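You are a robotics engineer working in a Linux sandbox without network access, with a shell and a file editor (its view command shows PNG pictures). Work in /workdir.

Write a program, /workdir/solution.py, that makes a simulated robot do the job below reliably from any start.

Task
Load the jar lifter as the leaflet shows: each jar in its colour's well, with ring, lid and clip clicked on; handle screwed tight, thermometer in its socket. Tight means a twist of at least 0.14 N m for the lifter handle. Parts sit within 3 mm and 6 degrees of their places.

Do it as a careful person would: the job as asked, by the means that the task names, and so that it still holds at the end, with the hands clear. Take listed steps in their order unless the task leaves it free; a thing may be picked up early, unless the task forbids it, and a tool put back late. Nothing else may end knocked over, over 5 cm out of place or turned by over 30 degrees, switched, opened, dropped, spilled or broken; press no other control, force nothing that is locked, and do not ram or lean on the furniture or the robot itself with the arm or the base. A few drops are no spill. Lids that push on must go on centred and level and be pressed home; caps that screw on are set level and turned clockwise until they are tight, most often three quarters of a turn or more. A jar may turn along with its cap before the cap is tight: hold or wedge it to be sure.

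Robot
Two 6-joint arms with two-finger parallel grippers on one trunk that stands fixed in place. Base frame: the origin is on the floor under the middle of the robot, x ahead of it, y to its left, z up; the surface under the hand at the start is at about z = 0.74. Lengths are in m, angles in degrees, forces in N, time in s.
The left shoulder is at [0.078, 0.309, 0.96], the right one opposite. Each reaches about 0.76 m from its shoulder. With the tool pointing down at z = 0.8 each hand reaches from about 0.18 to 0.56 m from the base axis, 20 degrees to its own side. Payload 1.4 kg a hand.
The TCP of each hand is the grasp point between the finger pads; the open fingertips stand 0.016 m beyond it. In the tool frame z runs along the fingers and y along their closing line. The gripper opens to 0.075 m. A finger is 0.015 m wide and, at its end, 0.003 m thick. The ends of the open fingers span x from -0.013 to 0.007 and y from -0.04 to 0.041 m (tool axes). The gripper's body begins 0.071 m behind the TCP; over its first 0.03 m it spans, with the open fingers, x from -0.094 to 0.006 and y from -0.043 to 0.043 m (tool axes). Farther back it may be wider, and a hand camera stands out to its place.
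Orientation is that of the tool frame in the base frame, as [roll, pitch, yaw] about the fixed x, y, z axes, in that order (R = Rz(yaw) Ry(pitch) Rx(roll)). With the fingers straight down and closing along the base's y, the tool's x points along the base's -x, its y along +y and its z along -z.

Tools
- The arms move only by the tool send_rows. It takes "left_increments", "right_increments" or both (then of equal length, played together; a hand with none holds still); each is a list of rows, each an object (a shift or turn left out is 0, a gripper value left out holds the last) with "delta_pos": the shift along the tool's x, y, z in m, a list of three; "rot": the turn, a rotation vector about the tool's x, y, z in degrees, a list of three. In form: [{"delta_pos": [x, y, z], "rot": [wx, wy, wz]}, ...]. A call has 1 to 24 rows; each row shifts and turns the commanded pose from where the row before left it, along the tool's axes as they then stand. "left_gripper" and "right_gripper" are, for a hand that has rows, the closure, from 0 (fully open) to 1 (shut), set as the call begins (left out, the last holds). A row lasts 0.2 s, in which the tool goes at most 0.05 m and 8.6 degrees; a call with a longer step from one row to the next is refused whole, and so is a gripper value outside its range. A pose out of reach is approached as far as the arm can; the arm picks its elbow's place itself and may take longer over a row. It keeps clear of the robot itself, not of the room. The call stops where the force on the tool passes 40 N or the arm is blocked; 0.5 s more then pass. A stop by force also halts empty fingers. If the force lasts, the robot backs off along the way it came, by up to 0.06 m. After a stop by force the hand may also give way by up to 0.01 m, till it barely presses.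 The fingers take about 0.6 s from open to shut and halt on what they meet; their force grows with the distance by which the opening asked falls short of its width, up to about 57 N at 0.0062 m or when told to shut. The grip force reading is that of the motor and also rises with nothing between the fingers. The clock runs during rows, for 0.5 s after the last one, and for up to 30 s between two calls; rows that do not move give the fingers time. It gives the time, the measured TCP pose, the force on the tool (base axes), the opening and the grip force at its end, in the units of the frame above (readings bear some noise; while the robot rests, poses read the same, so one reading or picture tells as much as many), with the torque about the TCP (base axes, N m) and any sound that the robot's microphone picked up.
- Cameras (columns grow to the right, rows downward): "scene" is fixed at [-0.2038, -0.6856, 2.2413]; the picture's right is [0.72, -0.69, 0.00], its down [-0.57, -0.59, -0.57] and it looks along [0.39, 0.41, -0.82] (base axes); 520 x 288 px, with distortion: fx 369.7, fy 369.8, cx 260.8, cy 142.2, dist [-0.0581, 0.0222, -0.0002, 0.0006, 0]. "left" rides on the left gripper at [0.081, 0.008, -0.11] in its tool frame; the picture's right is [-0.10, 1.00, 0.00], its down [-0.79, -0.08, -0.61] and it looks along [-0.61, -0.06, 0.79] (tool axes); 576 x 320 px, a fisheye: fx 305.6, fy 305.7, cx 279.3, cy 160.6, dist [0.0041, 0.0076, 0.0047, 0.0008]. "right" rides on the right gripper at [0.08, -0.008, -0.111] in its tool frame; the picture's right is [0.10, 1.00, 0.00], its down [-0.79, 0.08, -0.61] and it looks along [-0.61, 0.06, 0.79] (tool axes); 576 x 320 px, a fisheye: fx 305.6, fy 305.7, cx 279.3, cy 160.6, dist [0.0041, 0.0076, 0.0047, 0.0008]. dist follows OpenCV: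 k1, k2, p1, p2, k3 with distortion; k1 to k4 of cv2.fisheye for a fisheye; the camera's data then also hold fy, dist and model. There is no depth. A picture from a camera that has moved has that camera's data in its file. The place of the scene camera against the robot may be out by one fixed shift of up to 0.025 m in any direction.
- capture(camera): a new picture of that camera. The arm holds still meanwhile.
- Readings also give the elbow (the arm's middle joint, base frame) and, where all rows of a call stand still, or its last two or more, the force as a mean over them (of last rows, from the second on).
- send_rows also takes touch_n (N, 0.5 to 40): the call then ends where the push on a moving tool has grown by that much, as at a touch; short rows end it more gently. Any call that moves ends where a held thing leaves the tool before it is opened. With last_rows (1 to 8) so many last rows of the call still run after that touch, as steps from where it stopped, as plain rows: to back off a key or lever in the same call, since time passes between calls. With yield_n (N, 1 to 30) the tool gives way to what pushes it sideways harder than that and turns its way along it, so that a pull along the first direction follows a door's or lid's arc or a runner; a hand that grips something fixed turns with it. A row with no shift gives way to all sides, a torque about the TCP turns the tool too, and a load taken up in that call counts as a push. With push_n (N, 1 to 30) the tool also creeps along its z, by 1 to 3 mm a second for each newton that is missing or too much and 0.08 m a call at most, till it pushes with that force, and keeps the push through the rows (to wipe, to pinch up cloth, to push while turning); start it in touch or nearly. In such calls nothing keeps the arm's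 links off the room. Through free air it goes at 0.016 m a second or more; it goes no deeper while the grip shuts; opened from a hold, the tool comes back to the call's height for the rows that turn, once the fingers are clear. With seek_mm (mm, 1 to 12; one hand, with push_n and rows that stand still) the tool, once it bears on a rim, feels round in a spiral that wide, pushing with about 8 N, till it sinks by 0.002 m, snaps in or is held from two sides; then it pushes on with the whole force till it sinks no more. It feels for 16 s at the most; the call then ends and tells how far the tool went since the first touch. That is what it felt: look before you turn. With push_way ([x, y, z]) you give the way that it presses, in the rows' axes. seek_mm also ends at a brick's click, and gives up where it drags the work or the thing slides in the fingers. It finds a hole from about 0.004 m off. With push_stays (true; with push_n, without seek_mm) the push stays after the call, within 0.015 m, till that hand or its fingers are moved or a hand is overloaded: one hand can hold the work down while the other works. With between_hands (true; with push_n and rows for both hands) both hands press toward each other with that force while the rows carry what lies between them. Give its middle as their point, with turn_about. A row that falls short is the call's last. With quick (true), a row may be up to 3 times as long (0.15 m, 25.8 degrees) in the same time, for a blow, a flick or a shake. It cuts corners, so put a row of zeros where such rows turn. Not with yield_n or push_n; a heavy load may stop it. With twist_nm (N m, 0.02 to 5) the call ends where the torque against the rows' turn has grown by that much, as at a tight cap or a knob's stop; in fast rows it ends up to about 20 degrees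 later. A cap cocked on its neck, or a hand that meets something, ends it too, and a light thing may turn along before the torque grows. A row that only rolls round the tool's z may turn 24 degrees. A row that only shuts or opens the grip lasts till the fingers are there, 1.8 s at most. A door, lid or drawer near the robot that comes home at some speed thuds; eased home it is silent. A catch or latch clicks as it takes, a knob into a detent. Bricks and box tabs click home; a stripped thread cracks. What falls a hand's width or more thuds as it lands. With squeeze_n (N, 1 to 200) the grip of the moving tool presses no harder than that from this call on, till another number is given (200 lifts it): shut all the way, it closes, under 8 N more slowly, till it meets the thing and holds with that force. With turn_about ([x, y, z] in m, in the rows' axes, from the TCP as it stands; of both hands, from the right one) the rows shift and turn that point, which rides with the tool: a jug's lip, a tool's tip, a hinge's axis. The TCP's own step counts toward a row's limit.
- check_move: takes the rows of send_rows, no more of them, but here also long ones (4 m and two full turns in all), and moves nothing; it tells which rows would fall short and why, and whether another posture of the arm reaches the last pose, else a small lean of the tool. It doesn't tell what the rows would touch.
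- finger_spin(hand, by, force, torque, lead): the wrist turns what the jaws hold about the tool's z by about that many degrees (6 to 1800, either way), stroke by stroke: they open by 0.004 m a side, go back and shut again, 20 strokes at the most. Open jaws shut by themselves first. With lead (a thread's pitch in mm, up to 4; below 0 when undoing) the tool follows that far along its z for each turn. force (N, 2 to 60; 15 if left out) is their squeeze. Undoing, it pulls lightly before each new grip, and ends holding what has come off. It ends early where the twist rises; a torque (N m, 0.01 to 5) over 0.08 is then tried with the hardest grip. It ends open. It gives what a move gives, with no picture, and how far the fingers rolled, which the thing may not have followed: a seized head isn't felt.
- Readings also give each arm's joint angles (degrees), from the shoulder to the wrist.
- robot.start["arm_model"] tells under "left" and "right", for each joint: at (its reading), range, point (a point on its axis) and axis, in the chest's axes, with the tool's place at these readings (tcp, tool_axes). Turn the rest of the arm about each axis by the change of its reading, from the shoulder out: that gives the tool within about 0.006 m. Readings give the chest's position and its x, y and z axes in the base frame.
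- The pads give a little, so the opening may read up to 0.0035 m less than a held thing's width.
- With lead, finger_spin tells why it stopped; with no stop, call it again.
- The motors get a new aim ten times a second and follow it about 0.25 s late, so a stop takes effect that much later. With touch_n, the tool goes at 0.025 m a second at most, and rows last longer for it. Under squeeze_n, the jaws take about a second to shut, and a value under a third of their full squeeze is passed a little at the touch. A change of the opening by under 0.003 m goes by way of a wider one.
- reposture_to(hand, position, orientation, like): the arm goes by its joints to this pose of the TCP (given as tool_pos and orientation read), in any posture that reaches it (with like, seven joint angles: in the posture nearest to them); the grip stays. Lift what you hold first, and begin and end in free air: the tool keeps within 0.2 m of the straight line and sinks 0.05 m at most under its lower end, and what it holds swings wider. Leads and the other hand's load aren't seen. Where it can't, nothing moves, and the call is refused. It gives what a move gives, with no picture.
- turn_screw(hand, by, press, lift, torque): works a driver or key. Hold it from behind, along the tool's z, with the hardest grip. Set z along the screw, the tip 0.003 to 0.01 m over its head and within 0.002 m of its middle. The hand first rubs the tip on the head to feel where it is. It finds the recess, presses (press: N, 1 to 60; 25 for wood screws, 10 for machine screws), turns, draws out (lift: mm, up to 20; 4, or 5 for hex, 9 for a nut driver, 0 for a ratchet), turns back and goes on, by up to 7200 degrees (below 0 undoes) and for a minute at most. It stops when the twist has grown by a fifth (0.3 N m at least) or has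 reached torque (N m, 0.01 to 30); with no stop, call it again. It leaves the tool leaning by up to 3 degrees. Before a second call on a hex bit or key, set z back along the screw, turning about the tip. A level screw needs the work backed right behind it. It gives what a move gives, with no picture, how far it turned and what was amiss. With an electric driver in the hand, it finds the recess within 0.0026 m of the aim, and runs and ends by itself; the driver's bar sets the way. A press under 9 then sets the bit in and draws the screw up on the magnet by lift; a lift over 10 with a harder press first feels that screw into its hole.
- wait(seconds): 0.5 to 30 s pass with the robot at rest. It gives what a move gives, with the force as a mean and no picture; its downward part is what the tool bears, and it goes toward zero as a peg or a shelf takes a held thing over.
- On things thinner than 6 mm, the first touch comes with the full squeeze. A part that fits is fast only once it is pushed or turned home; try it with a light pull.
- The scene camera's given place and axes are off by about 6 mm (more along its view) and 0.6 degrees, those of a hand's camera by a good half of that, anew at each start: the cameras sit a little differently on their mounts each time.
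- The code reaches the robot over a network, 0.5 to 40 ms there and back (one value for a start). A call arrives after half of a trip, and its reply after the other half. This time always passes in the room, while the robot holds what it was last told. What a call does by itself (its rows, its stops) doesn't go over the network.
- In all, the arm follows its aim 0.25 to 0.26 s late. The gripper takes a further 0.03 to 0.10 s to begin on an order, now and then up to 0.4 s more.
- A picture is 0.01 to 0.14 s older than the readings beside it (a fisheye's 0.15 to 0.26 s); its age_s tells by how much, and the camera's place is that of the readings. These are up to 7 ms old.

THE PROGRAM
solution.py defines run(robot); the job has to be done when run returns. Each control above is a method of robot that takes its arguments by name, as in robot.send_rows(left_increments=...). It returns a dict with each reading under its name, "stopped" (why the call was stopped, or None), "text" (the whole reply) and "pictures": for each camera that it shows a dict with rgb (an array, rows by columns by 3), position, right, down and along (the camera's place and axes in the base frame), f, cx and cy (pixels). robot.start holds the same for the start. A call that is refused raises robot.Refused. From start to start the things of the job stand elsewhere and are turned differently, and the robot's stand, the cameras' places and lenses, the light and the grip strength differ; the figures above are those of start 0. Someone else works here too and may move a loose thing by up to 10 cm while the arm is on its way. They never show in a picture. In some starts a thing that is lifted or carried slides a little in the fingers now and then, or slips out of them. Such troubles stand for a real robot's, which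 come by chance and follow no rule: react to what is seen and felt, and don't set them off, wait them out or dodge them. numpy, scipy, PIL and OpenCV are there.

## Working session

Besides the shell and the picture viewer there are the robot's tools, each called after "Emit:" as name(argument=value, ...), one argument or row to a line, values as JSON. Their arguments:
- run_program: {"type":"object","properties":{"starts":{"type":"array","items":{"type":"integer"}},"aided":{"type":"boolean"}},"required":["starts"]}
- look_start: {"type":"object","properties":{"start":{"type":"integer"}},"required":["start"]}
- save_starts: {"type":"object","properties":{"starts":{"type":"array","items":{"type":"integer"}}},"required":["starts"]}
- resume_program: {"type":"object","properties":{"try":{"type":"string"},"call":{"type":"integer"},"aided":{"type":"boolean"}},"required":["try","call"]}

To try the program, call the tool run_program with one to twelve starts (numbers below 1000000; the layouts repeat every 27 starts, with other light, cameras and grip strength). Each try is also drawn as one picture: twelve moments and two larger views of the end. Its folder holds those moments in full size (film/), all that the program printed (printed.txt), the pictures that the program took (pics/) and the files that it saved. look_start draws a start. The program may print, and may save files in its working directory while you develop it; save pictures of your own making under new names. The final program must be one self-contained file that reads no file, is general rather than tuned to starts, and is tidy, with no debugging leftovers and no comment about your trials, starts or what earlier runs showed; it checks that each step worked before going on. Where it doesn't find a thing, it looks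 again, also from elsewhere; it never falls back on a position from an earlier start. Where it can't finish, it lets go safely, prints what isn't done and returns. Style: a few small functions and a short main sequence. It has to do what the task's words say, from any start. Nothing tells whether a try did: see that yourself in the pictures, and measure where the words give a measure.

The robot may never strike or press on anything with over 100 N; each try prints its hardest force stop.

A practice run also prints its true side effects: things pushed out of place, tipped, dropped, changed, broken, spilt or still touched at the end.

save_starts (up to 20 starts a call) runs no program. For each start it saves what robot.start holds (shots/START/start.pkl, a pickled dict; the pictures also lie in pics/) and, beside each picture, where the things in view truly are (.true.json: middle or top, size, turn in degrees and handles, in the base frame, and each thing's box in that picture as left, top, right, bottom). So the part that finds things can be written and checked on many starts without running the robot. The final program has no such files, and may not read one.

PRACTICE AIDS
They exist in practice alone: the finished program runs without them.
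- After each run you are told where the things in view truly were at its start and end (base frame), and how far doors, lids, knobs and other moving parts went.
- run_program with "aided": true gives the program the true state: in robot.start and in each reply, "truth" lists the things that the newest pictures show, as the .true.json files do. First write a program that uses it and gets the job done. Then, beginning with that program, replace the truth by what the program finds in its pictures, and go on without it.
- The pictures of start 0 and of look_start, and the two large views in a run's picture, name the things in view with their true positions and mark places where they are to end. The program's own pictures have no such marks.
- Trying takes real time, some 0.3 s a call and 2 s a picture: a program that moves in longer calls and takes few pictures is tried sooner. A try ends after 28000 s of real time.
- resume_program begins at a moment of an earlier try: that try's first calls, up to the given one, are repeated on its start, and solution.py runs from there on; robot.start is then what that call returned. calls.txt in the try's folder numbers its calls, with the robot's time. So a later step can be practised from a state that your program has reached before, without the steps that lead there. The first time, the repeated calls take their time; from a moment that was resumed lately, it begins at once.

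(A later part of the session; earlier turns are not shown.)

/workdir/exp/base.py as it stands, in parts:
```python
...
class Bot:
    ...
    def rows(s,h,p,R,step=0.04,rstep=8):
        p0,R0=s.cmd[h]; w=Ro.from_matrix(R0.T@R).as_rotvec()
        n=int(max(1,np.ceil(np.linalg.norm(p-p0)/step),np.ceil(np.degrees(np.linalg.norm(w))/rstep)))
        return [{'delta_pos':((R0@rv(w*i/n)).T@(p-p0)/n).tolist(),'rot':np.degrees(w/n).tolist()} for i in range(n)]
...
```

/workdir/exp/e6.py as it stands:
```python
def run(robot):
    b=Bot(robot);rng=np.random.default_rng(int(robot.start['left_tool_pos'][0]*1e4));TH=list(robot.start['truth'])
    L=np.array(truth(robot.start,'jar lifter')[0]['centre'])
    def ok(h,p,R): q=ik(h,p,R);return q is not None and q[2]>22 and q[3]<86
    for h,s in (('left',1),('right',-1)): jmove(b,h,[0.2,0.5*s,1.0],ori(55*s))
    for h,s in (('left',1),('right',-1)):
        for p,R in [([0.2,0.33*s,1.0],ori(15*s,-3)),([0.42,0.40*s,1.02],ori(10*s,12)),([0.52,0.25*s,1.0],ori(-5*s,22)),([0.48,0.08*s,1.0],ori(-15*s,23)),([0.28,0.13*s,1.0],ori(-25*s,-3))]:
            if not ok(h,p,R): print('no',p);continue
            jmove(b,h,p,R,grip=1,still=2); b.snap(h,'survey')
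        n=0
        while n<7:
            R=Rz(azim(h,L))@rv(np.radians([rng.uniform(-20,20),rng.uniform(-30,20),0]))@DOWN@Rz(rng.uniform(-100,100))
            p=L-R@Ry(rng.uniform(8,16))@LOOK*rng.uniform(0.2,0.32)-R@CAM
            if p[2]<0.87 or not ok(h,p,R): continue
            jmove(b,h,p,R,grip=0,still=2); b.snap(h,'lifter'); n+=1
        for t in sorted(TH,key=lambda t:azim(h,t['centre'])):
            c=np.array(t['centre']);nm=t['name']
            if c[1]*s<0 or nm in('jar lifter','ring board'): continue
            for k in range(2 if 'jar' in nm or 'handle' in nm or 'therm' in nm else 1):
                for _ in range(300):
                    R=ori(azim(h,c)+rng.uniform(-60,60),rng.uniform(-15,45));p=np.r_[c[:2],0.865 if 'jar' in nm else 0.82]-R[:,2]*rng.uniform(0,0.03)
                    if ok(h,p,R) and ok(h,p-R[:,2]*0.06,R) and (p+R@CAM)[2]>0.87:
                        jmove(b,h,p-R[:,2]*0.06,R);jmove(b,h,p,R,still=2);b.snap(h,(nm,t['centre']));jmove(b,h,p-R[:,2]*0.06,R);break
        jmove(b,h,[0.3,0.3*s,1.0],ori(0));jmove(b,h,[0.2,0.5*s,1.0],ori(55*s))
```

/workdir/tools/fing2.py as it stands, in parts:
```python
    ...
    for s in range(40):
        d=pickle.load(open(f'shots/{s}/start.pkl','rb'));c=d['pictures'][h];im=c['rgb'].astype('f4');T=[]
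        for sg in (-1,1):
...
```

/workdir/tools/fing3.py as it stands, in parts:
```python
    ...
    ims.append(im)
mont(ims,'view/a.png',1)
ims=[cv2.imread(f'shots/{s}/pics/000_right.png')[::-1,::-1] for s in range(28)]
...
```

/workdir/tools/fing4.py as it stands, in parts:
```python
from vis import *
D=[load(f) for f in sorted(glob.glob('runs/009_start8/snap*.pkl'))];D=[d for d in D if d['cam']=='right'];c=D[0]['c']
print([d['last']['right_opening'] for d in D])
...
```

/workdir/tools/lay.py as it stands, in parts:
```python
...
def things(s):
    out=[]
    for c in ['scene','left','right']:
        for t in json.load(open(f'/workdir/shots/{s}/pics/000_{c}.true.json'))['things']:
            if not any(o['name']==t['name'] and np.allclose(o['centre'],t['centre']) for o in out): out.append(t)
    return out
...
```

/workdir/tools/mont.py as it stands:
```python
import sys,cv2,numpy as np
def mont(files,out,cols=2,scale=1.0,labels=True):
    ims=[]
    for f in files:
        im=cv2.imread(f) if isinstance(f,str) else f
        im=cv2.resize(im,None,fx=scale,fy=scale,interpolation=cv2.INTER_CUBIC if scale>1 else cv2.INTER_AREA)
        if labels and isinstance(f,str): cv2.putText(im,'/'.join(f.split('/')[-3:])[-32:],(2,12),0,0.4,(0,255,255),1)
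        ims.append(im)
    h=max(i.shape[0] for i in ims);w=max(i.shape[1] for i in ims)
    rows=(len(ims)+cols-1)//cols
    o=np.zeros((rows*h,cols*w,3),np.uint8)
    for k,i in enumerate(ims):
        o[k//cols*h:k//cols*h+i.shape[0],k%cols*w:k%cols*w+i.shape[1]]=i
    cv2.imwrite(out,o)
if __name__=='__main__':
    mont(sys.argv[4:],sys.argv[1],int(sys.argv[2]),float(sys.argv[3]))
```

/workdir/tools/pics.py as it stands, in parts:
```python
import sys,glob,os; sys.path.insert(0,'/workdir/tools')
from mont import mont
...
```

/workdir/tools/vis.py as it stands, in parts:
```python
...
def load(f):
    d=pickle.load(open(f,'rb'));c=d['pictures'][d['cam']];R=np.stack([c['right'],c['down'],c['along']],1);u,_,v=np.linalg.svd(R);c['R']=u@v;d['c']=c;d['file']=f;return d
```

```bash
cd /workdir && mkdir -p src && cat > src/a_geom.py <<'EOF'
"""Load the jar lifter: handle, jars, rings, lids, clips, thermometer.

Lengths are in mm and angles in degrees; z is measured from the table top. A pose is a 4 x 4
matrix, and most functions take stacks of them. One Kalman filter holds the errors of both arms and
the poses of all things; each picture updates it by matching the things' edges.
"""
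import itertools

import cv2
import numpy as np
from scipy.spatial import ConvexHull
from scipy.spatial.transform import Rotation

# ---------------------------------------------------------------------------------------- poses


def shift(x=0.0, y=0.0, z=0.0):
    offset = np.stack(np.broadcast_arrays(x, y, z), -1)
    pose = np.tile(np.eye(4), offset.shape[:-1] + (1, 1))
    pose[..., :3, 3] = offset
    return pose


def turn(axis, angle):
    i, j = {"x": (1, 2), "y": (2, 0), "z": (0, 1)}[axis]
    pose = shift(np.zeros(np.shape(angle)))
    pose[..., i, i] = pose[..., j, j] = np.cos(np.radians(angle))
    pose[..., j, i] = np.sin(np.radians(angle))
    pose[..., i, j] = -pose[..., j, i]
    return pose


def nudged(pose, step):
    """The pose shifted by step[:3] and turned about its own origin by the vector step[3:]."""
    step = np.asarray(step, float)
    out = shift(*np.moveaxis(step[..., :3], -1, 0)) @ pose
    out[..., :3, :3] = Rotation.from_rotvec(step[..., 3:], degrees=True).as_matrix() @ pose[..., :3, :3]
    return out


def step_between(start, end):
    spin = Rotation.from_matrix(end[..., :3, :3] @ np.swapaxes(start[..., :3, :3], -1, -2))
    return np.concatenate([spot(end) - spot(start), spin.as_rotvec(degrees=True)], -1)


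def spot(pose):
    return pose[..., :3, 3]


def moved(pose, points):
    return points @ np.swapaxes(pose[..., :3, :3], -1, -2) + pose[..., None, :3, 3]


def size(vectors):
    return np.linalg.norm(vectors, axis=-1)


def angle(y, x):
    return np.degrees(np.arctan2(y, x))


inverse = np.linalg.inv
DOWN = turn("y", 180)

# ----------------------------------------------------------------------------------- kinematics

TABLE = 740.0
SHOULDER = {"left": np.array([60.0, 300, 220]), "right": np.array([60.0, -300, 220])}
AXES = "zyyyxz"
LINKS = [shift(20), shift(z=264), shift(245, 0, 60), shift(z=-74), shift(), shift(-44, 0, -166.3) @ DOWN]
LOWEST = np.array([-140, -80, -71, -175, -85, -115])
HIGHEST = np.array([140, 112, 75, -5, 85, 115])


def frames(side, joints):
    """The frames of the six joints and, last, of the tool."""
    out = [shift(*SHOULDER[side])]
    for axis, link, joint in zip(AXES, LINKS, np.moveaxis(joints, -1, 0)):
        out[-1] = out[-1] @ turn(axis, joint)
        out.append(out[-1] @ link)
    return out


def joints_for(side, tool):
    """Joint angles for a tool pose; out of reach, the elbow comes out past its limit."""
    wrist = tool @ inverse(LINKS[5])
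    x, y, z = np.moveaxis(spot(wrist) - SHOULDER[side], -1, 0)
    m = turn("z", -angle(y, x)) @ wrist
    pitch = np.arctan2(m[..., 0, 2], m[..., 2, 2])
    out, up = np.hypot(x, y) - 20 + 74 * np.sin(pitch), z + 74 * np.cos(pitch)
    upper, fore = 264, np.hypot(245, 60)
    bend = np.arccos(np.clip((out**2 + up**2 - upper**2 - fore**2) / (2 * upper * fore), -1, 1))
    shoulder = angle(out, up) - angle(fore * np.sin(bend), upper + fore * np.cos(bend))
    elbow = np.degrees(bend) - angle(245, 60)
    return np.stack([angle(y, x), shoulder, elbow, np.degrees(pitch) - shoulder - elbow,
                     angle(-m[..., 1, 2], size(m[..., 1, :2])), angle(m[..., 1, 0], m[..., 1, 1])], -1)


def slack(joints):
    """How far the joints are from the nearest limit."""
    return np.minimum(joints - LOWEST, HIGHEST - joints).min(-1)


def torques(chain, point, force):
    """Joint torques (N m) from a force (N) at a point."""
    return np.stack([np.sum(f[..., :3, "xyz".index(axis)] * np.cross(point - spot(f), force), -1)
                     for axis, f in zip(AXES, chain)], -1) / 1000


def weight_torques(chain):
    centres = spot(chain[2]), spot(chain[3]), spot(chain[6] @ shift(-41, 0, -120))
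    return sum(torques(chain, centre, [0, 0, -weight]) * (np.arange(6) < bearers)
               for centre, weight, bearers in zip(centres, (12, 9, 9), (2, 3, 6)))


EOF
cat > src/b_shapes.py <<'EOF'
# --------------------------------------------------------------------------------------- shapes


def circle(radius, spacing):
    a = np.linspace(0, 2 * np.pi, max(8, int(2 * np.pi * radius / spacing)), endpoint=False)
    return np.stack([np.cos(a), np.sin(a), 0 * a], 1)


def between(start, end, spacing):
    count = max(1, round(np.linalg.norm(np.subtract(end, start)) / spacing))
    return np.linspace(start, end, 2 * count + 1)[1::2]


class Tube:
    """A cylinder along z, with or without a bore."""

    def __init__(self, paint, radius, low, high, bore=0, at=(0, 0)):
        self.paint, self.radius, self.low, self.high, self.bore = paint, radius, low, high, bore
        self.at = np.array([*at, 0.0])
        spacing = 4 + radius / 5
        hoops = [(r, z) for r in between(bore, radius, spacing) for z in (low, high)]
        hoops += [(radius, z) for z in between(low, high, spacing)]
        self.skin = np.vstack([self.at + circle(r, spacing) * r + [0, 0, z] for r, z in hoops])

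    def edges(self, eye):
        """Rows of point and direction along the rims and along the outline seen from eye."""
        out = []
        for r, z in itertools.product({self.radius, self.bore} - {0}, (self.low, self.high)):
            ring = circle(r, 2 + r / 20)
            out.append(np.hstack([self.at + ring * r + [0, 0, z], np.cross([0, 0, 1], ring)]))
        x, y, _ = eye - self.at
        for a in np.arctan2(y, x) + np.array([-1, 1]) * np.arccos(min(1, self.radius / np.hypot(x, y))):
            foot = self.at[:2] + self.radius * np.array([np.cos(a), np.sin(a)])
            out += [[*foot, z, 0, 0, 1] for z in between(self.low, self.high, 3)]
        return np.vstack(out)

    def passed(self, points, eye):
        """How much of the solid lies between each point and the eye."""
        p, d = points - self.at, eye - points + 1e-9
        enter, leave = np.sort([(self.low - p[:, 2]) / d[:, 2], (self.high - p[:, 2]) / d[:, 2]], 0)
        a, b, c = (np.sum(u[:, :2] * v[:, :2], 1) for u, v in ((d, d), (p, d), (p, p)))
        root = np.sqrt(np.maximum(b * b - a * (c - np.square([[self.radius], [self.bore]])), 0))
        span = np.minimum(leave, (root - b) / a).clip(0, 1) - np.maximum(enter, (-root - b) / a).clip(0, 1)
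        return np.subtract(*span.clip(0)) * size(d)

    def gap(self, points):
        out = size(points[..., :2] - self.at[:2]) - self.radius
        over = np.maximum(points[..., 2] - self.high, self.low - points[..., 2])
        return np.where((out > 0) & (over > 0), np.hypot(out, over), np.maximum(out, over))


class Hull:
    """The convex solid around some corners."""

    def __init__(self, paint, corners):
        hull = ConvexHull(corners)
        self.paint, self.planes = paint, np.unique(hull.equations.round(6), axis=0)
        pairs = [(i, j) for i, near in enumerate(hull.neighbors) for j in near
                 if i < j and hull.equations[i, :3] @ hull.equations[j, :3] < 0.95]
        ends = [hull.points[np.intersect1d(*hull.simplices[[i, j]])] for i, j in pairs]
        self.lines = np.array([[*p, *(b - a) / size(b - a)] for a, b in ends for p in between(a, b, 2)])
        inner = [between(middle, (middle + 4 * corner) / 5, 9) for face in hull.points[hull.simplices]
                 for middle in [face.mean(0)] for corner in face]
        self.skin = np.vstack(inner)

    def edges(self, eye):
        return self.lines

    def passed(self, points, eye):
        rate = (eye - points) @ self.planes[:, :3].T + 1e-9
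        meet = -(points @ self.planes[:, :3].T + self.planes[:, 3]) / rate
        span = np.where(rate > 0, meet, 1).min(1).clip(0, 1) - np.where(rate < 0, meet, 0).max(1).clip(0, 1)
        return span.clip(0) * size(eye - points)

    def gap(self, points):
        return (points @ self.planes[:, :3].T + self.planes[:, 3]).max(-1)


def box(paint, *spans):
    return Hull(paint, list(itertools.product(*spans)))


def gripper(opening):
    """The gripper in the tool frame: two pieces for each finger, rack, rail, motor and camera."""
    slices = [((-6, 5), (0, 1.5), 16.5), ((-30, 5), (1, 6.8), -8), ((-74, 5), (3, 22.6), -49),
              ((-92, 5), (3, 22.6), -59)]
    fingers = [Hull("black", [(x, side * (y + opening / 2), z) for xs, ys, z in piece for x in xs for y in ys])
               for piece in (slices[:2], slices[1:]) for side in (-1, 1)]
    return fingers + [box("black", (-94, 5), (-23 - opening / 2, 35 - opening / 2), (-74, -59)),
                      box("black", (-84, -2), (-51, 51), (-84, -66)),
                      Tube("black", 30, -200, -84, at=(-44, 0)), Tube("black", 21, -129, -93, at=(84, 0))]


EOF
cat > src/c_models.py <<'EOF'
WELLS = {"green": (0, 63), "orange": (54.6, -31.5), "purple": (-54.6, -31.5)}
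FRUITS = {"gooseberry": "green", "apricot": "orange", "plum": "purple"}
SOCKET = (0, -74.4)
SHAPES = {
    "lifter": [Tube("steel", 99.5, 0, 8.8), Tube("steel", 8.2, 8.8, 42.0, 3.6, SOCKET),
               Tube("steel", 9.0, 8.8, 18.0), Tube("steel", 3.5, 18.0, 28.0)]
    + [Tube(colour, 34.6, 8.8, 24.4, 29.3, at) for colour, at in WELLS.items()],
    "ring": [Tube("red", 28.0, 0, 4.0, 22.5)],
    "lid": [Tube("gold", 26.5, 0, 15.0)],
    "clip": [box("black", (-11.0, 11.0), (-8.0, 8.0), (26.0, 38.0)), box("steel", (-32.0, 32.0), (-9.0, 9.0), (24.5, 26.0)),
             box("steel", (30.5, 32.0), (-9.0, 9.0), (0, 24.5)), box("steel", (-32.0, -30.5), (-9.0, 9.0), (0, 24.5))],
    "handle": [Tube("black", 16.0, 122.0, 146.0), Tube("steel", 7.0, 0, 122.0)],
    "thermometer": [Tube("steel", 19.0, 114.0, 126.0), Tube("steel", 3.0, 0, 114.0)],
    "block": [box("brown", (-65.0, 65.0), (-35.0, 35.0), (0, 38.0))],
    "board": [box("brown", (-125.0, 125.0), (-36.0, 36.0), (0, 8.0))] + [Tube("brown", 21.5, 8.0, 24.0, 0, (x, 0)) for x in (-86, 0, 86)],
    **{fruit: [Tube("glass", 28.0, 0, 70.0), Tube("glass", 22.0, 74.0, 83.0), Tube(fruit, 19.0, 77.9, 78.0), Tube(fruit, 24.0, 4.0, 66.0)] for fruit in FRUITS},
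}


EOF
cat > src/d_vision.py <<'EOF'
# ------------------------------------------------------------------------------------- pictures


def blurred(image, sigma):
    return cv2.GaussianBlur(image, (0, 0), sigma)


def lookup(image, pixels):
    u, v = np.moveaxis((pixels + 0.5).astype(np.int32), -1, 0)
    return image[v.clip(0, image.shape[0] - 1), u.clip(0, image.shape[1] - 1)]


class Picture:
    """A hand camera's picture, with maps of its edges' directions and of its paints."""

    def __init__(self, data, hand):
        self.data, self.hand, self.camera = data, hand, hand.camera(hand.world.state)
        self.rgb = blurred(data["rgb"].astype(np.float32), 0.6)
        self.inside = np.pad(np.ones(np.subtract(self.rgb.shape[:2], 8), bool), 4)
        cover = np.zeros(self.inside.shape, np.uint8)
        for solid in gripper(hand.opening)[:6]:
            outline = self.project(moved(inverse(self.camera) @ hand.pose(), solid.lines[:, :3]))
            cv2.fillConvexPoly(cover, cv2.convexHull(outline.round().astype(np.int32)), 1)
        self.free = self.inside & (cv2.dilate(cover, np.ones((7, 7), np.uint8)) == 0)
        red, green, blue = np.moveaxis(np.log(self.rgb + 10), -1, 0)
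        self.tint = np.dstack([red - green, green - blue, (red + green + blue) / 3])
        dx, dy = (cv2.Sobel(self.tint * np.float32([1.5, 1, 1]), -1, *d) / 8 for d in ((1, 0), (0, 1)))
        strength = np.sum(dx * dx + dy * dy, 2, keepdims=True) + 0.05**2
        self.grain = np.dstack([np.sum(dy * dy - dx * dx, 2), -2 * np.sum(dx * dy, 2)]) / strength
        self.paints = {}

    def project(self, points):
        """Pixels of points that are given in the camera's frame."""
        lens, off = self.data, size(points[..., :2]) + 1e-9
        a = np.minimum(np.arctan2(off, points[..., 2]), 1.4)
        scale = a * np.polyval([*lens["dist"][::-1], 1], a * a) / off
        return points[..., :2] * scale[..., None] * [lens["f"], lens["fy"]] + [lens["cx"], lens["cy"]]

    def paint(self, name):
        """How well each pixel fits a paint, from 0 to 1."""
        if name not in self.paints:
            low, high = np.float32(PAINTS[name]).T
            miss = np.maximum(low - self.tint, self.tint - high).clip(0) / np.float32([0.05, 0.06, 0.2])
            self.paints[name] = np.exp(-np.sum(miss**2, 2)) * self.free
        return self.paints[name]

    def edges_near(self, pixels, normals, reach):
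        """How far along each normal the likeliest edge lies, and whether there is one."""
        steps = np.arange(-reach - 0.75, reach + 0.8, 0.25)
        grid = (pixels[:, None] + normals[:, None] * steps[:, None]).astype(np.float32)
        colours = cv2.remap(self.rgb, grid[..., 0], grid[..., 1], cv2.INTER_CUBIC)
        slope, steps = size(colours[:, 4:] - colours[:, :-4]), steps[3:-3]
        before, here, after = slope[:, :-2], slope[:, 1:-1], slope[:, 2:]
        peaks = here * (here >= np.maximum(before, after)) * np.exp(-(steps / reach) ** 2)
        best = np.arange(len(pixels)), peaks.argmax(1)
        fine = (before - after)[best] / np.minimum((before - 2 * here + after)[best], -1e-6) / 8
        return steps[best[1]] + fine.clip(-0.2, 0.2), peaks[best] > 3


# Ranges of log(red / green), log(green / blue) and log(brightness).
PAINTS = {
    "green": [(-0.6, -0.1), (0.4, 2), (0, 9)], "orange": [(0.35, 0.8), (0.6, 2), (0, 9)],
    "purple": [(0.1, 1), (-1, -0.12), (0, 9)], "steel": [(-0.08, 0.08), (-0.12, 0.1), (4.2, 9)],
    "black": [(-0.08, 0.1), (-0.15, 0.1), (0, 4.3)], "red": [(0.6, 2), (0, 0.6), (0, 9)],
    "gold": [(0, 0.25), (0.3, 2), (4.5, 9)], "brown": [(0.3, 0.6), (0.2, 0.6), (0, 4.2)],
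    "gooseberry": [(-0.4, -0.03), (0.15, 2), (0, 9)], "apricot": [(0.45, 0.9), (0.5, 2), (0, 9)],
    "plum": [(0.05, 1), (-1, -0.05), (0, 9)], "glass": [(-9, 9), (-9, 9), (0, 9)],
}


EOF
cat > src/e_world.py <<'EOF'
# ---------------------------------------------------------------------------------------- world


class World:
    """The filter's state and covariance, and the things whose poses it holds."""

    def __init__(self):
        self.state, self.cov, self.things = np.zeros(0), np.zeros((0, 0)), []

    def claim(self, spread):
        """Add states with these standard deviations, and return their indices."""
        count = len(spread)
        self.state, self.cov = np.pad(self.state, (0, count)), np.pad(self.cov, (0, count))
        slots = np.arange(len(self.state))[-count:]
        self.fade(slots, spread, 0)
        return slots

    def fade(self, slots, spread, keep=1.0):
        """Keep a share of what is known about some states, and add fresh doubt."""
        scale = np.ones(len(self.state))
        scale[slots] = keep
        self.state, self.cov = self.state * scale, self.cov * np.outer(scale, scale)
        self.cov[slots, slots] += np.square(spread)

    def pose(self, state=None):
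        return np.eye(4)

    def unhidden(self, points, eye, things):
        depth = np.zeros(len(points))
        for thing in things:
            local = moved(inverse(thing.pose()), np.vstack([points, eye]))
            depth += sum(s.passed(local[:-1], local[-1]) for s in thing.solids if s.paint != "glass")
        return depth < 0.5


class Thing:
    """Some solids that ride on a base: the world, a hand or another thing."""

    def __init__(self, world, kind, solids=None):
        self.world, self.kind, self.solids = world, kind, solids or SHAPES[kind]
        self.slots, self.base, self.place = world.claim([0.01] * 6), world, np.eye(4)

    def put(self, base, place, spread):
        self.base, self.place = base, place
        self.world.fade(self.slots, spread, 0)

    def pose(self, state=None):
        state = self.world.state if state is None else state
        return self.base.pose(state) @ nudged(self.place, state[..., self.slots])


class Match:
    """The best fit of a thing to a picture, within what the filter allows."""

    def __init__(self, picture, thing):
        self.picture, self.thing, self.world = picture, thing, thing.world
        self.mask = picture.inside if thing.kind == "fingers" else picture.free
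        self.edge = self.colour = self.seen = 0.0
        self.z = np.zeros(6)
        root = np.linalg.cholesky(self.world.cov + 1e-9 * np.eye(len(self.world.cov)))
        doubt = step_between(self.relative(self.world.state), self.relative(self.world.state + root.T / 100))
        self.modes = np.linalg.svd(doubt, full_matrices=False)[0].T @ root.T
        if self.outline(loosely=True):
            self.search()
            if all(self.outline() and self.refine(reach) for reach in (3, 2)):
                self.rate()

    def relative(self, state):
        return inverse(self.picture.hand.camera(state)) @ self.thing.pose(state)

    def pixels(self, points):
        """Where points of the thing show, and how that changes with the six modes of doubt."""
        z = self.z + np.eye(7, 6, -1) / 100
        pixels = self.picture.project(moved(self.relative(self.world.state + z @ self.modes), points))
        return pixels[0], (pixels[1:] - pixels[0]) * 100

    def outline(self, loosely=False):
        """Choose the edge and skin points that can be seen; False if they are too few."""
        thing, mask = self.thing, self.picture.inside if loosely else self.mask
        eye = spot(inverse(self.relative(self.world.state + self.z @ self.modes)))

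        def bare(points, things):
            return self.world.unhidden(moved(thing.pose(), points), moved(thing.pose(), eye)[0], things)

        others = [t for t in self.world.things if t is not thing]
        lines = np.vstack([s.edges(eye) for s in thing.solids])
        lines = lines[bare(lines[:, :3], [thing])]
        shown = bare(lines[:, :3], others) & lookup(self.mask, self.pixels(lines[:, :3])[0])
        self.points, self.seen = lines[shown, :3], shown.mean()
        along = self.pixels(self.points + lines[shown, 3:] / 10)[0] - self.pixels(self.points)[0]
        du, dv = (along / (size(along)[:, None] + 1e-9)).T
        self.normals, self.grain = np.stack([dv, -du], 1), np.stack([du * du - dv * dv, 2 * du * dv], 1)
        self.skins = {}
        for paint in {s.paint for s in thing.solids} - {"glass"}:
            skin = np.vstack([s.skin for s in thing.solids if s.paint == paint])
            skin = skin[bare(skin, others + [thing]) & lookup(self.picture.free, self.pixels(skin)[0])]
            if len(skin) > 3:
                self.skins[paint] = skin[::1 + len(skin) // 40]
        return len(self.points) >= 12

    def search(self):
        """Try many poses against ever sharper maps of edges and paints."""
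        rng, few = np.random.default_rng(0), slice(None, None, 1 + len(self.points) // 150)
        best, width = np.zeros((1, 6)), 1.3 * np.eye(6)
        for sigma in (6, 3, 1.5, 0.8):
            start, slopes = self.pixels(self.points[few])
            axes, spread, _ = np.linalg.svd(slopes.reshape(6, -1) / np.sqrt(len(start)), full_matrices=False)
            if spread[0] < 1.5 * sigma and sigma > 1:
                continue
            z = best[rng.integers(len(best), size=1500)] + rng.normal(size=(1500, 6)) @ width
            grain = blurred(self.picture.grain * self.mask[..., None], sigma)
            score = np.sum(lookup(grain, start + np.tensordot(z - self.z, slopes, 1)) * self.grain[few], 2).mean(1)
            for paint, skin in self.skins.items():
                start, slopes = self.pixels(skin)
                fits = lookup(blurred(self.picture.paint(paint), sigma), start + np.tensordot(z - self.z, slopes, 1))
                score += 0.6 * fits.mean(1) / len(self.skins)
            best = z[np.argsort(0.004 * np.sum(z * z, 1) - score)[:15]]
            self.z, width = best[0], (axes * np.minimum(0.7, 0.8 * sigma / (spread + 1e-9))).T

    def refine(self, reach):
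        start = self.pixels(self.points)[0]
        offset, found = self.picture.edges_near(start, self.normals, reach)
        goal = start + self.normals * offset[:, None]
        self.trust = found * (np.sum(lookup(self.picture.grain, goal) * self.grain, 1) / 0.4).clip(0, 1)
        for _ in range(4):
            pixels, slopes = self.pixels(self.points)
            self.miss, rows = np.sum((goal - pixels) * self.normals, 1), np.sum(slopes * self.normals, 2)
            weight = self.trust / (1 + (4 * self.miss / reach) ** 2) / (0.3 + len(goal) / 150)
            self.information = (rows * weight) @ rows.T + np.eye(6)
            self.z = self.z + np.linalg.solve(self.information, rows @ (weight * self.miss) - self.z)
        return True

    def rate(self):
        self.edge = np.mean(self.trust * np.exp(-self.miss**2 / 2))
        fits = [lookup(self.picture.paint(p), self.pixels(skin)[0]).mean() for p, skin in self.skins.items()]
        self.colour = np.mean(fits or 0)

    def accept(self):
        self.world.state = self.world.state + self.z @ self.modes
        self.world.cov = self.world.cov - self.modes.T @ (np.eye(6) - inverse(self.information)) @ self.modes


PLAY = np.array([0.2, 0.2, 0.2, 0.25, 0.25, 0.7])


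class Hand:
    def __init__(self, world, side):
        self.world, self.side, self.joints, self.opening = world, side, np.zeros(6), 75
        self.offset, self.sag = world.claim([2, 2, 2, 2, 2, 2]), world.claim([0.01, 0.2, 0.2, 1, 1, 0.01])
        self.play, self.mount = world.claim(PLAY), world.claim([3, 3, 3, 0.4, 0.4, 0.4])
        s = np.sign(SHOULDER[side][1])
        self.lens = shift(80.3, 7.9 * s, -110.8) @ turn("z", 90 + 5.6 * s) @ turn("x", -37.74)

    def pose(self, state=None):
        state = self.world.state if state is None else state
        joints = self.joints + state[..., self.offset] + state[..., self.sag] * self.load + state[..., self.play]
        return frames(self.side, joints)[6]

    def camera(self, state):
        return self.pose(state) @ nudged(self.lens, state[..., self.mount])

    def read(self, reply):
        tool = shift(*np.multiply(reply[self.side + "_tool_pos"], 1000) - [0, 0, TABLE])
        tool[:3, :3] = Rotation.from_euler("xyz", reply[self.side + "_orientation"], degrees=True).as_matrix()
        joints = joints_for(self.side, tool)
        keep = np.exp(-np.abs(joints - self.joints) / 3)
        self.world.fade(self.play, PLAY * np.sqrt(1 - keep**2), keep)
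        self.joints, self.opening = joints, reply[self.side + "_opening"] * 1000
        self.load = weight_torques(frames(self.side, joints))


EOF
cat > tools/core.py <<'EOF'
import glob,sys,os,pickle,time
os.environ['OMP_NUM_THREADS']=os.environ['OPENBLAS_NUM_THREADS']='1'
sys.path.insert(0,'/workdir/tools')
from mont import mont
for _f in sorted(glob.glob('/workdir/src/[a-y]_*.py')): exec(compile(open(_f).read(),_f,'exec'))
cv2.setNumThreads(1)
np.set_printoptions(precision=2,suppress=True,linewidth=200)
KIND={'jar lifter':'lifter','bottled plum jar':'plum','bottled apricot jar':'apricot','bottled gooseberry jar':'gooseberry','rubber ring':'ring','bottling lid':'lid','spring clip':'clip','lifter handle':'handle','bottling thermometer':'thermometer','ring board':'board','drilled block':'block'}
def true_pose(t):
    c=np.array(t['centre'])*1000-[0,0,TABLE];k=KIND[t['name']]
    return shift(*c)@turn('z',t['yaw'])@turn('x',t['tilt'] if k in('handle','thermometer') else 0)@shift(z=-t['size'][2]*500)
def draw(m,w=None,zoom=320,text=''):
    px=m.pixels(m.points)[0]
    if len(px)==0: return np.zeros((zoom,zoom,3),'u1')
    c=(px.min(0)+px.max(0))/2;w=w or max(np.ptp(px,axis=0).max()*1.15+10,40);s=zoom/w
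    im=cv2.warpAffine(m.picture.data['rgb'][...,::-1].copy(),np.array([[-s,0,zoom/2+s*c[0]],[0,-s,zoom/2+s*c[1]]]),(zoom,zoom),flags=cv2.INTER_CUBIC)
    g=m.trust*np.exp(-m.miss**2/2) if hasattr(m,'miss') and len(m.miss)==len(px) else np.zeros(len(px))
    for p,k in zip(px,g): cv2.circle(im,tuple(np.round((zoom/2-s*(p-c))*16).astype(int)),14,(0,255,0) if k>.5 else (255,0,0),-1,cv2.LINE_AA,4)
    cv2.putText(im,'%s e%.2f c%.2f s%.2f z%.1f'%(text,m.edge,m.colour,m.seen,size(m.z)),(2,12),0,0.42,(0,255,255),1)
    return im
EOF
cat > tools/t1.py <<'EOF'
from core import *
def play(run,each):
    D=[pickle.load(open(f,'rb')) for f in sorted(glob.glob(run+'/snap*.pkl'))]
    D.sort(key=lambda d:d['tag']!='lifter')
    w=World();H={s:Hand(w,s) for s in SHOULDER};TT=[]
    for d in D:
        for t in d['truth']:
            if t['name'] in KIND and not any(o['name']==t['name'] and np.allclose(o['centre'],t['centre'],atol=0.005) for o in TT): TT.append(t)
    for t in sorted(TT,key=lambda t:t['name']!='jar lifter'):
        th=Thing(w,KIND[t['name']]);rod=th.kind in('handle','thermometer');th.truth=true_pose(t);th.put(w,th.truth,[.4,.4,.1,.05,.05,.4] if not rod else [1,1,1,.5,.5,.5]);w.things.append(th)
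    F=Thing(w,'fingers',gripper(75)[:4]);nf={s:0 for s in H}
    for d in D:
        h=H[d['cam']];h.read(d['last']);pic=Picture(d['pictures'][d['cam']],h)
        if nf[h.side]<3:
            F.solids=gripper(h.opening)[:4];F.put(h,np.eye(4),[.01]*6);m=Match(pic,F);each(m,d);m.accept();nf[h.side]+=1;pic=Picture(d['pictures'][d['cam']],h)
        for th in w.things:
            if size(spot(th.pose())-spot(pic.camera))>(330 if th.kind!='lifter' else 500): continue
            m=Match(pic,th)
            if m.seen>0.4:
                each(m,d)
                if m.edge>0.5 and th.kind in('lifter','ring'): m.accept()
    return w,H
if __name__=='__main__':
    import collections
    ims=collections.defaultdict(list);sc=collections.defaultdict(list)
    def each(m,d): ims[m.thing.kind].append((size(spot(m.thing.pose())-spot(m.picture.camera))-100*m.seen,draw(m)));sc[m.thing.kind].append((m.edge,m.colour,size(m.z)))
    for run in sys.argv[1:]:
        t=time.time();w,H=play(run,each);print(run,time.time()-t)
        for h in H.values(): print(w.state[h.offset],w.state[h.sag],w.state[h.mount])
    for k,v in sc.items(): print(k,len(v),np.percentile(v,[0,10,50,90,100],axis=0).T)
    mont([i[1] for k in ims for i in sorted(ims[k],key=lambda i:i[0])[:3]][:36],'view/a.png',6)
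EOF
python3 tools/t1.py runs/009_start6 runs/009_start8
```

```text
runs/009_start6 15.504645109176636
[ 0.56 -2.08  1.24  0.03 -0.14 -0.07] [0.   0.1  0.04 0.73 0.81 0.  ] [-6.7   0.56  5.88 -0.23 -0.07  0.08]
[-0.27 -2.57  0.16 -0.05  0.22 -0.35] [ 0.    0.15  0.23  0.82  1.36 -0.  ] [ 1.26 -0.62  5.62 -0.19 -0.04 -0.06]
runs/009_start8 13.827305793762207
[-2.01 -6.47  3.99 -4.85  2.11  0.6 ] [ 0.    0.21  0.31 -0.89  2.38 -0.  ] [ 0.01  0.89  1.06 -0.38 -0.03  0.23]
[ 0.43  0.67 -0.48  2.2  -1.31  0.3 ] [ 0.   -0.08 -0.11  0.34 -0.64  0.  ] [-0.39 -0.74 -0.74  0.19  0.09 -0.4 ]
fingers 12 [[0.37 0.4  0.41 0.44 0.45]
 [0.   0.   0.   0.   0.82]
 [0.31 0.42 0.59 1.98 3.13]]
lifter 49 [[0.53 0.64 0.78 0.83 0.89]
 [0.42 0.5  0.53 0.62 0.78]
 [0.6  1.   1.61 3.14 4.07]]
plum 15 [[0.34 0.38 0.46 0.57 0.58]
 [0.2  0.29 0.57 0.77 0.96]
 [0.36 1.01 1.91 3.11 3.59]]
apricot 10 [[0.33 0.35 0.45 0.46 0.47]
 [0.   0.   0.   0.   0.03]
 [0.58 0.81 1.77 3.63 4.15]]
ring 33 [[0.48 0.81 0.88 0.95 0.97]
 [0.75 0.91 1.   1.   1.  ]
 [0.28 0.75 1.96 3.62 5.13]]
board 10 [[0.6  0.63 0.68 0.69 0.72]
 [0.06 0.13 0.3  0.37 0.37]
 [0.51 0.87 1.34 2.03 2.04]]
clip 14 [[0.19 0.34 0.61 0.67 0.7 ]
 [0.04 0.4  0.54 0.61 0.7 ]
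 [1.21 1.47 3.32 4.48 5.67]]
gooseberry 4 [[0.4  0.42 0.48 0.57 0.59]
 [0.13 0.2  0.38 0.58 0.66]
 [2.2  2.35 3.46 4.96 5.27]]
lid 18 [[0.18 0.58 0.65 0.79 0.81]
 [0.06 0.08 0.41 0.81 1.  ]
 [0.63 1.28 2.68 4.06 4.4 ]]
block 3 [[0.84 0.85 0.88 0.9  0.9 ]
 [0.33 0.35 0.4  0.52 0.55]
 [1.7  1.87 2.54 3.66 3.94]]
thermometer 6 [[0.07 0.19 0.33 0.49 0.49]
 [0.02 0.18 0.51 0.81 0.85]
 [0.52 1.02 1.88 2.8  3.39]]
handle 5 [[0.29 0.42 0.65 0.72 0.74]
 [0.46 0.47 0.56 0.67 0.68]
 [1.83 2.03 2.47 4.23 4.48]]
```

View /workdir/view/a.png

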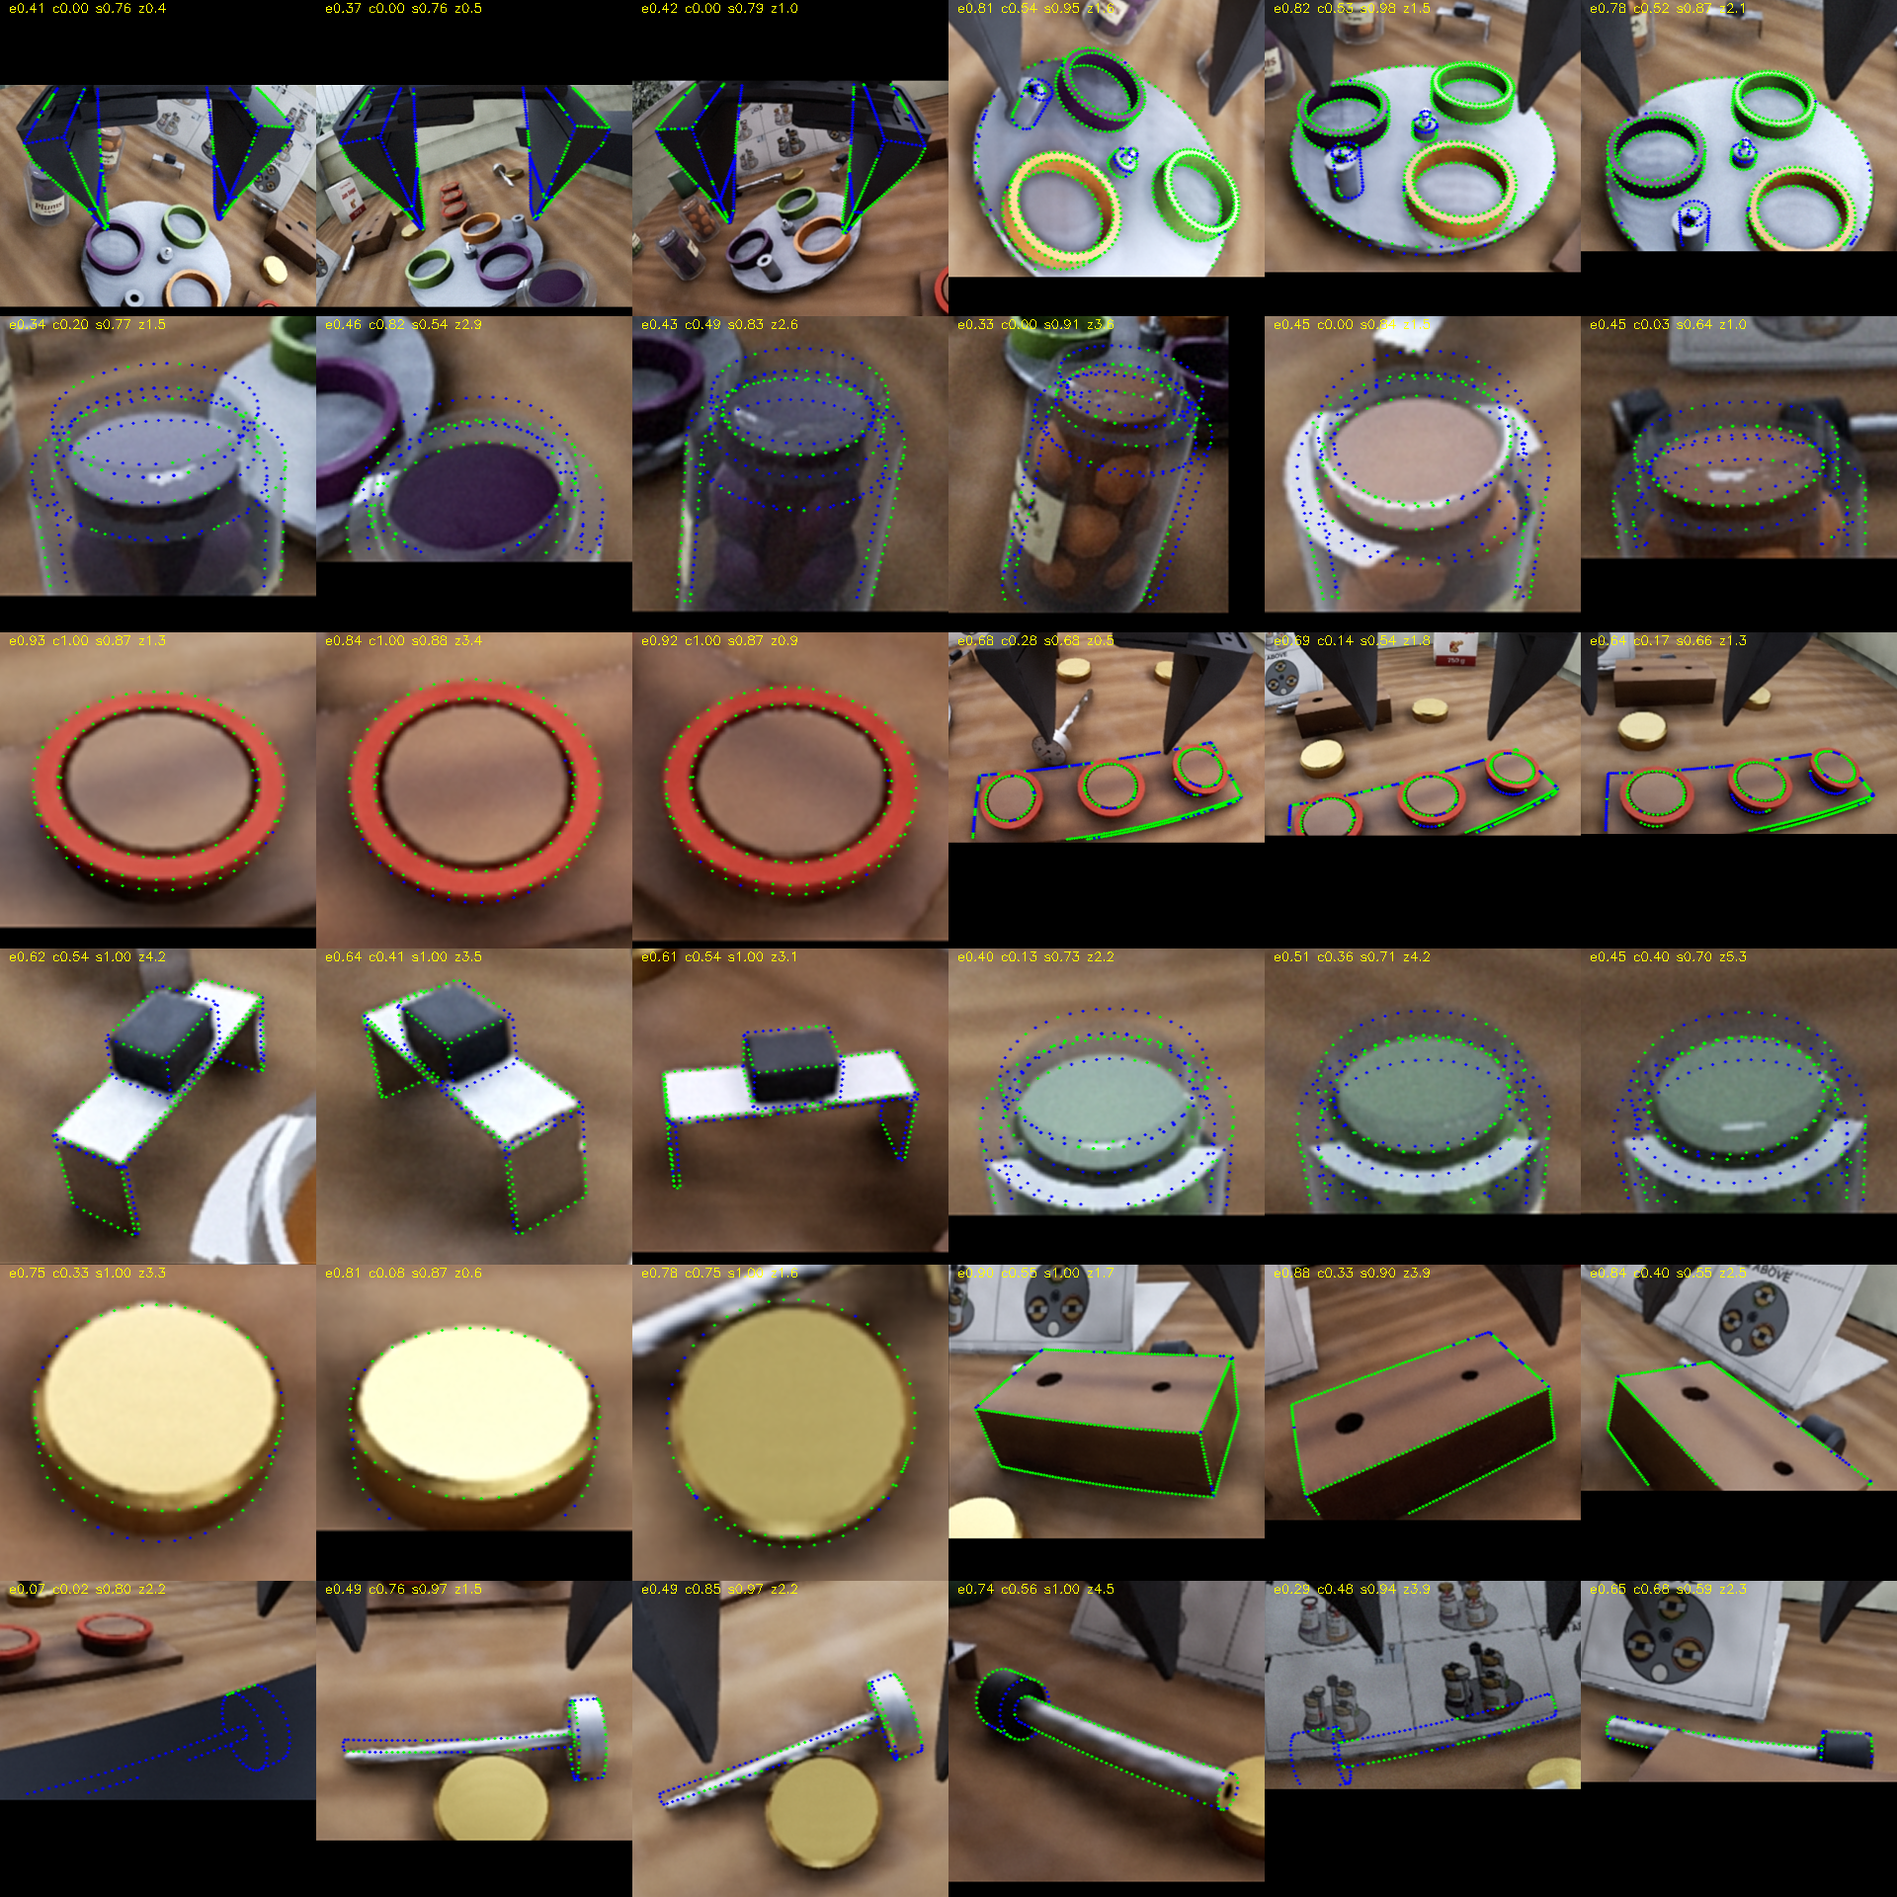

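```bash
cd /workdir && cat > tools/t2.py <<'EOF'
from t1 import *
import collections
from multiprocessing import Pool
def one(run):
    out=[]
    def each(m,d):
        if m.thing.kind=='fingers' or (m.edge>0.3): out.append(dict(kind=m.thing.kind,rel=m.relative(m.world.state+m.z@m.modes),data=m.picture.data,free=np.packbits(m.picture.free),edge=m.edge,colour=m.colour,seen=m.seen,z=size(m.z),run=run,cam=d['cam'],opening=m.picture.hand.opening,
          tints={p:lookup(m.picture.tint,m.pixels(s)[0]) for p,s in m.skins.items()},table=np.median(m.picture.tint[m.picture.free],0)))
    play(run,each);return out
if __name__=='__main__':
    R=sum(Pool(2).map(one,sorted(glob.glob('runs/009_*'))),[]);pickle.dump(R,open('view/fits.pkl','wb'))
    for k in sorted({r['kind'] for r in R}): v=[(r['edge'],r['colour'],r['z']) for r in R if r['kind']==k];print(k,len(v),*np.percentile(v,[0,10,50,90],axis=0).T)
EOF
cat > tools/t3.py <<'EOF'
from core import *
R=pickle.load(open('view/fits.pkl','rb'))
class P(Picture):
    def __init__(s,r):
        s.data=r['data'];s.rgb=blurred(s.data['rgb'].astype('f4'),0.6);s.free=np.unpackbits(r['free']).reshape(320,576)>0
def resp(p,rel,pts,tan):
    a=p.project(moved(rel,pts));t=p.project(moved(rel,pts+tan/10))-a;n=t[...,::-1]*[1,-1]/size(t)[...,None]
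    f=lambda q:cv2.remap(p.rgb,*np.moveaxis(q.astype('f4'),-1,0),cv2.INTER_CUBIC)
    g=[size(f(a+n*(o+.5))-f(a+n*(o-.5))) for o in(-.8,0,.8)]
    return (g[1]>g[0])*(g[1]>g[2])*g[1]/(g[1]+8),lookup(p.free,a)
def prof(kinds,rs,zs,at=(0,0),far=260):
    acc=0;cnt=0;a=circle(10,1.5);G=np.stack(np.meshgrid(rs,zs),-1).reshape(-1,2)
    for r in [r for r in R if r['kind'] in kinds and size(spot(r['rel']))<far and r['seen']>.6][:40]:
        v,ok=resp(P(r),r['rel'],G[:,:1,None]*a+G[:,1:,None]*[0,0,1]+[*at,0],np.cross([0,0,1],a));acc=acc+(v*ok).sum(1);cnt=cnt+ok.sum(1)
    return show((acc/np.maximum(cnt,1)).reshape(len(zs),-1),rs,zs)
def show(m,rs,zs):
    s=10*(rs[1]-rs[0]);im=cv2.applyColorMap(cv2.resize((m/m.max()*255).astype('u1')[::-1],None,fx=s,fy=s,interpolation=cv2.INTER_CUBIC),cv2.COLORMAP_INFERNO)
    pk=np.argwhere((m==cv2.dilate(m,np.ones((5,5))))&(m>.45*m.max()));print(sorted([(round(float(m[i,j]),2),float(rs[j]),float(zs[i])) for i,j in pk])[::-1][:9]);return im
if __name__=='__main__':
    A=lambda a,b:np.arange(a,b,.5)
    ims=[prof(FRUITS,A(10,35),A(-5,92)),prof(['lid'],A(15,35),A(-8,25)),prof(['lifter'],A(1,20),A(0,45)),prof(['ring'],A(15,35),A(-20,12))]
    acc=0;xs,ys=A(-15,15),A(-95,-65);a=circle(10,3)
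    for r in [r for r in R if r['kind']=='lifter' and size(spot(r['rel']))<280][:40]:
        G=np.stack(np.meshgrid(xs,ys,[42]),-1).reshape(-1,1,3);v,ok=resp(P(r),r['rel'],G+a*8.2,np.cross([0,0,1],a));acc=acc+(v*ok).sum(1)
    ims.append(show(acc.reshape(len(ys),-1),xs,ys));ims.append(prof(['lifter'],A(1,20),A(0,50),G[acc.argmax(),0,:2]))
    mont(ims,'view/a.png',6)
EOF
python3 tools/t2.py && python3 tools/t3.py
```

```text
apricot 27 [0.32 0.38 0.45 0.6 ] [0.   0.   0.   0.05] [0.58 0.97 2.18 3.98]
block 15 [0.68 0.79 0.84 0.9 ] [0.27 0.36 0.55 0.67] [1.03 1.25 2.54 3.52]
board 22 [0.55 0.58 0.66 0.69] [0.06 0.11 0.32 0.39] [0.51 0.97 1.63 2.23]
clip 57 [0.31 0.54 0.62 0.71] [0.27 0.42 0.6  0.7 ] [0.52 1.53 3.5  4.86]
fingers 36 [0.34 0.37 0.41 0.45] [0. 0. 0. 0.] [0.25 0.38 0.57 1.96]
gooseberry 22 [0.31 0.4  0.47 0.55] [0.09 0.36 0.61 0.81] [0.49 1.52 3.21 4.94]
handle 23 [0.39 0.56 0.63 0.7 ] [0.45 0.51 0.65 0.8 ] [0.8  1.86 2.59 4.05]
lid 52 [0.46 0.59 0.66 0.81] [0.03 0.08 0.61 0.75] [0.63 1.2  2.36 3.61]
lifter 144 [0.53 0.69 0.8  0.85] [0.39 0.5  0.55 0.67] [0.15 0.99 1.62 2.79]
plum 46 [0.33 0.38 0.46 0.58] [0.1  0.23 0.56 0.85] [0.36 0.86 2.29 3.81]
ring 80 [0.48 0.82 0.9  0.95] [0.75 0.94 1.   1.  ] [0.28 0.78 1.85 3.66]
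thermometer 21 [0.31 0.35 0.66 0.76] [0.35 0.47 0.76 0.86] [0.52 1.35 2.   2.58]
[(0.25, 18.5, 77.5), (0.18, 21.5, 75.5), (0.17, 28.5, 0.0), (0.17, 22.0, 74.0), (0.17, 21.0, 79.5), (0.16, 28.5, 3.5), (0.16, 28.5, -2.5), (0.16, 27.0, -2.5), (0.16, 25.0, -2.5)]
[(0.53, 24.0, 17.5), (0.41, 26.5, 15.0)]Traceback (most recent call last):
  File "/workdir/tools/t3.py", line 21, in <module>
    ims=[prof(FRUITS,A(10,35),A(-5,92)),prof(['lid'],A(15,35),A(-8,25)),prof(['lifter'],A(1,20),A(0,45)),prof(['ring'],A(15,35),A(-20,12))]
                                                                        ~~~~^^^^^^^^^^^^^^^^^^^^^^^^^^^^
  File "/workdir/tools/t3.py", line 15, in prof
    return show((acc/np.maximum(cnt,1)).reshape(len(zs),-1),rs,zs)
                ~~~~~~~~~~~~~~~~~~~~~~~~~~~~~~~^^^^^^^^^^^^
ValueError: cannot reshape array of size 1 into shape (90,newaxis)
```

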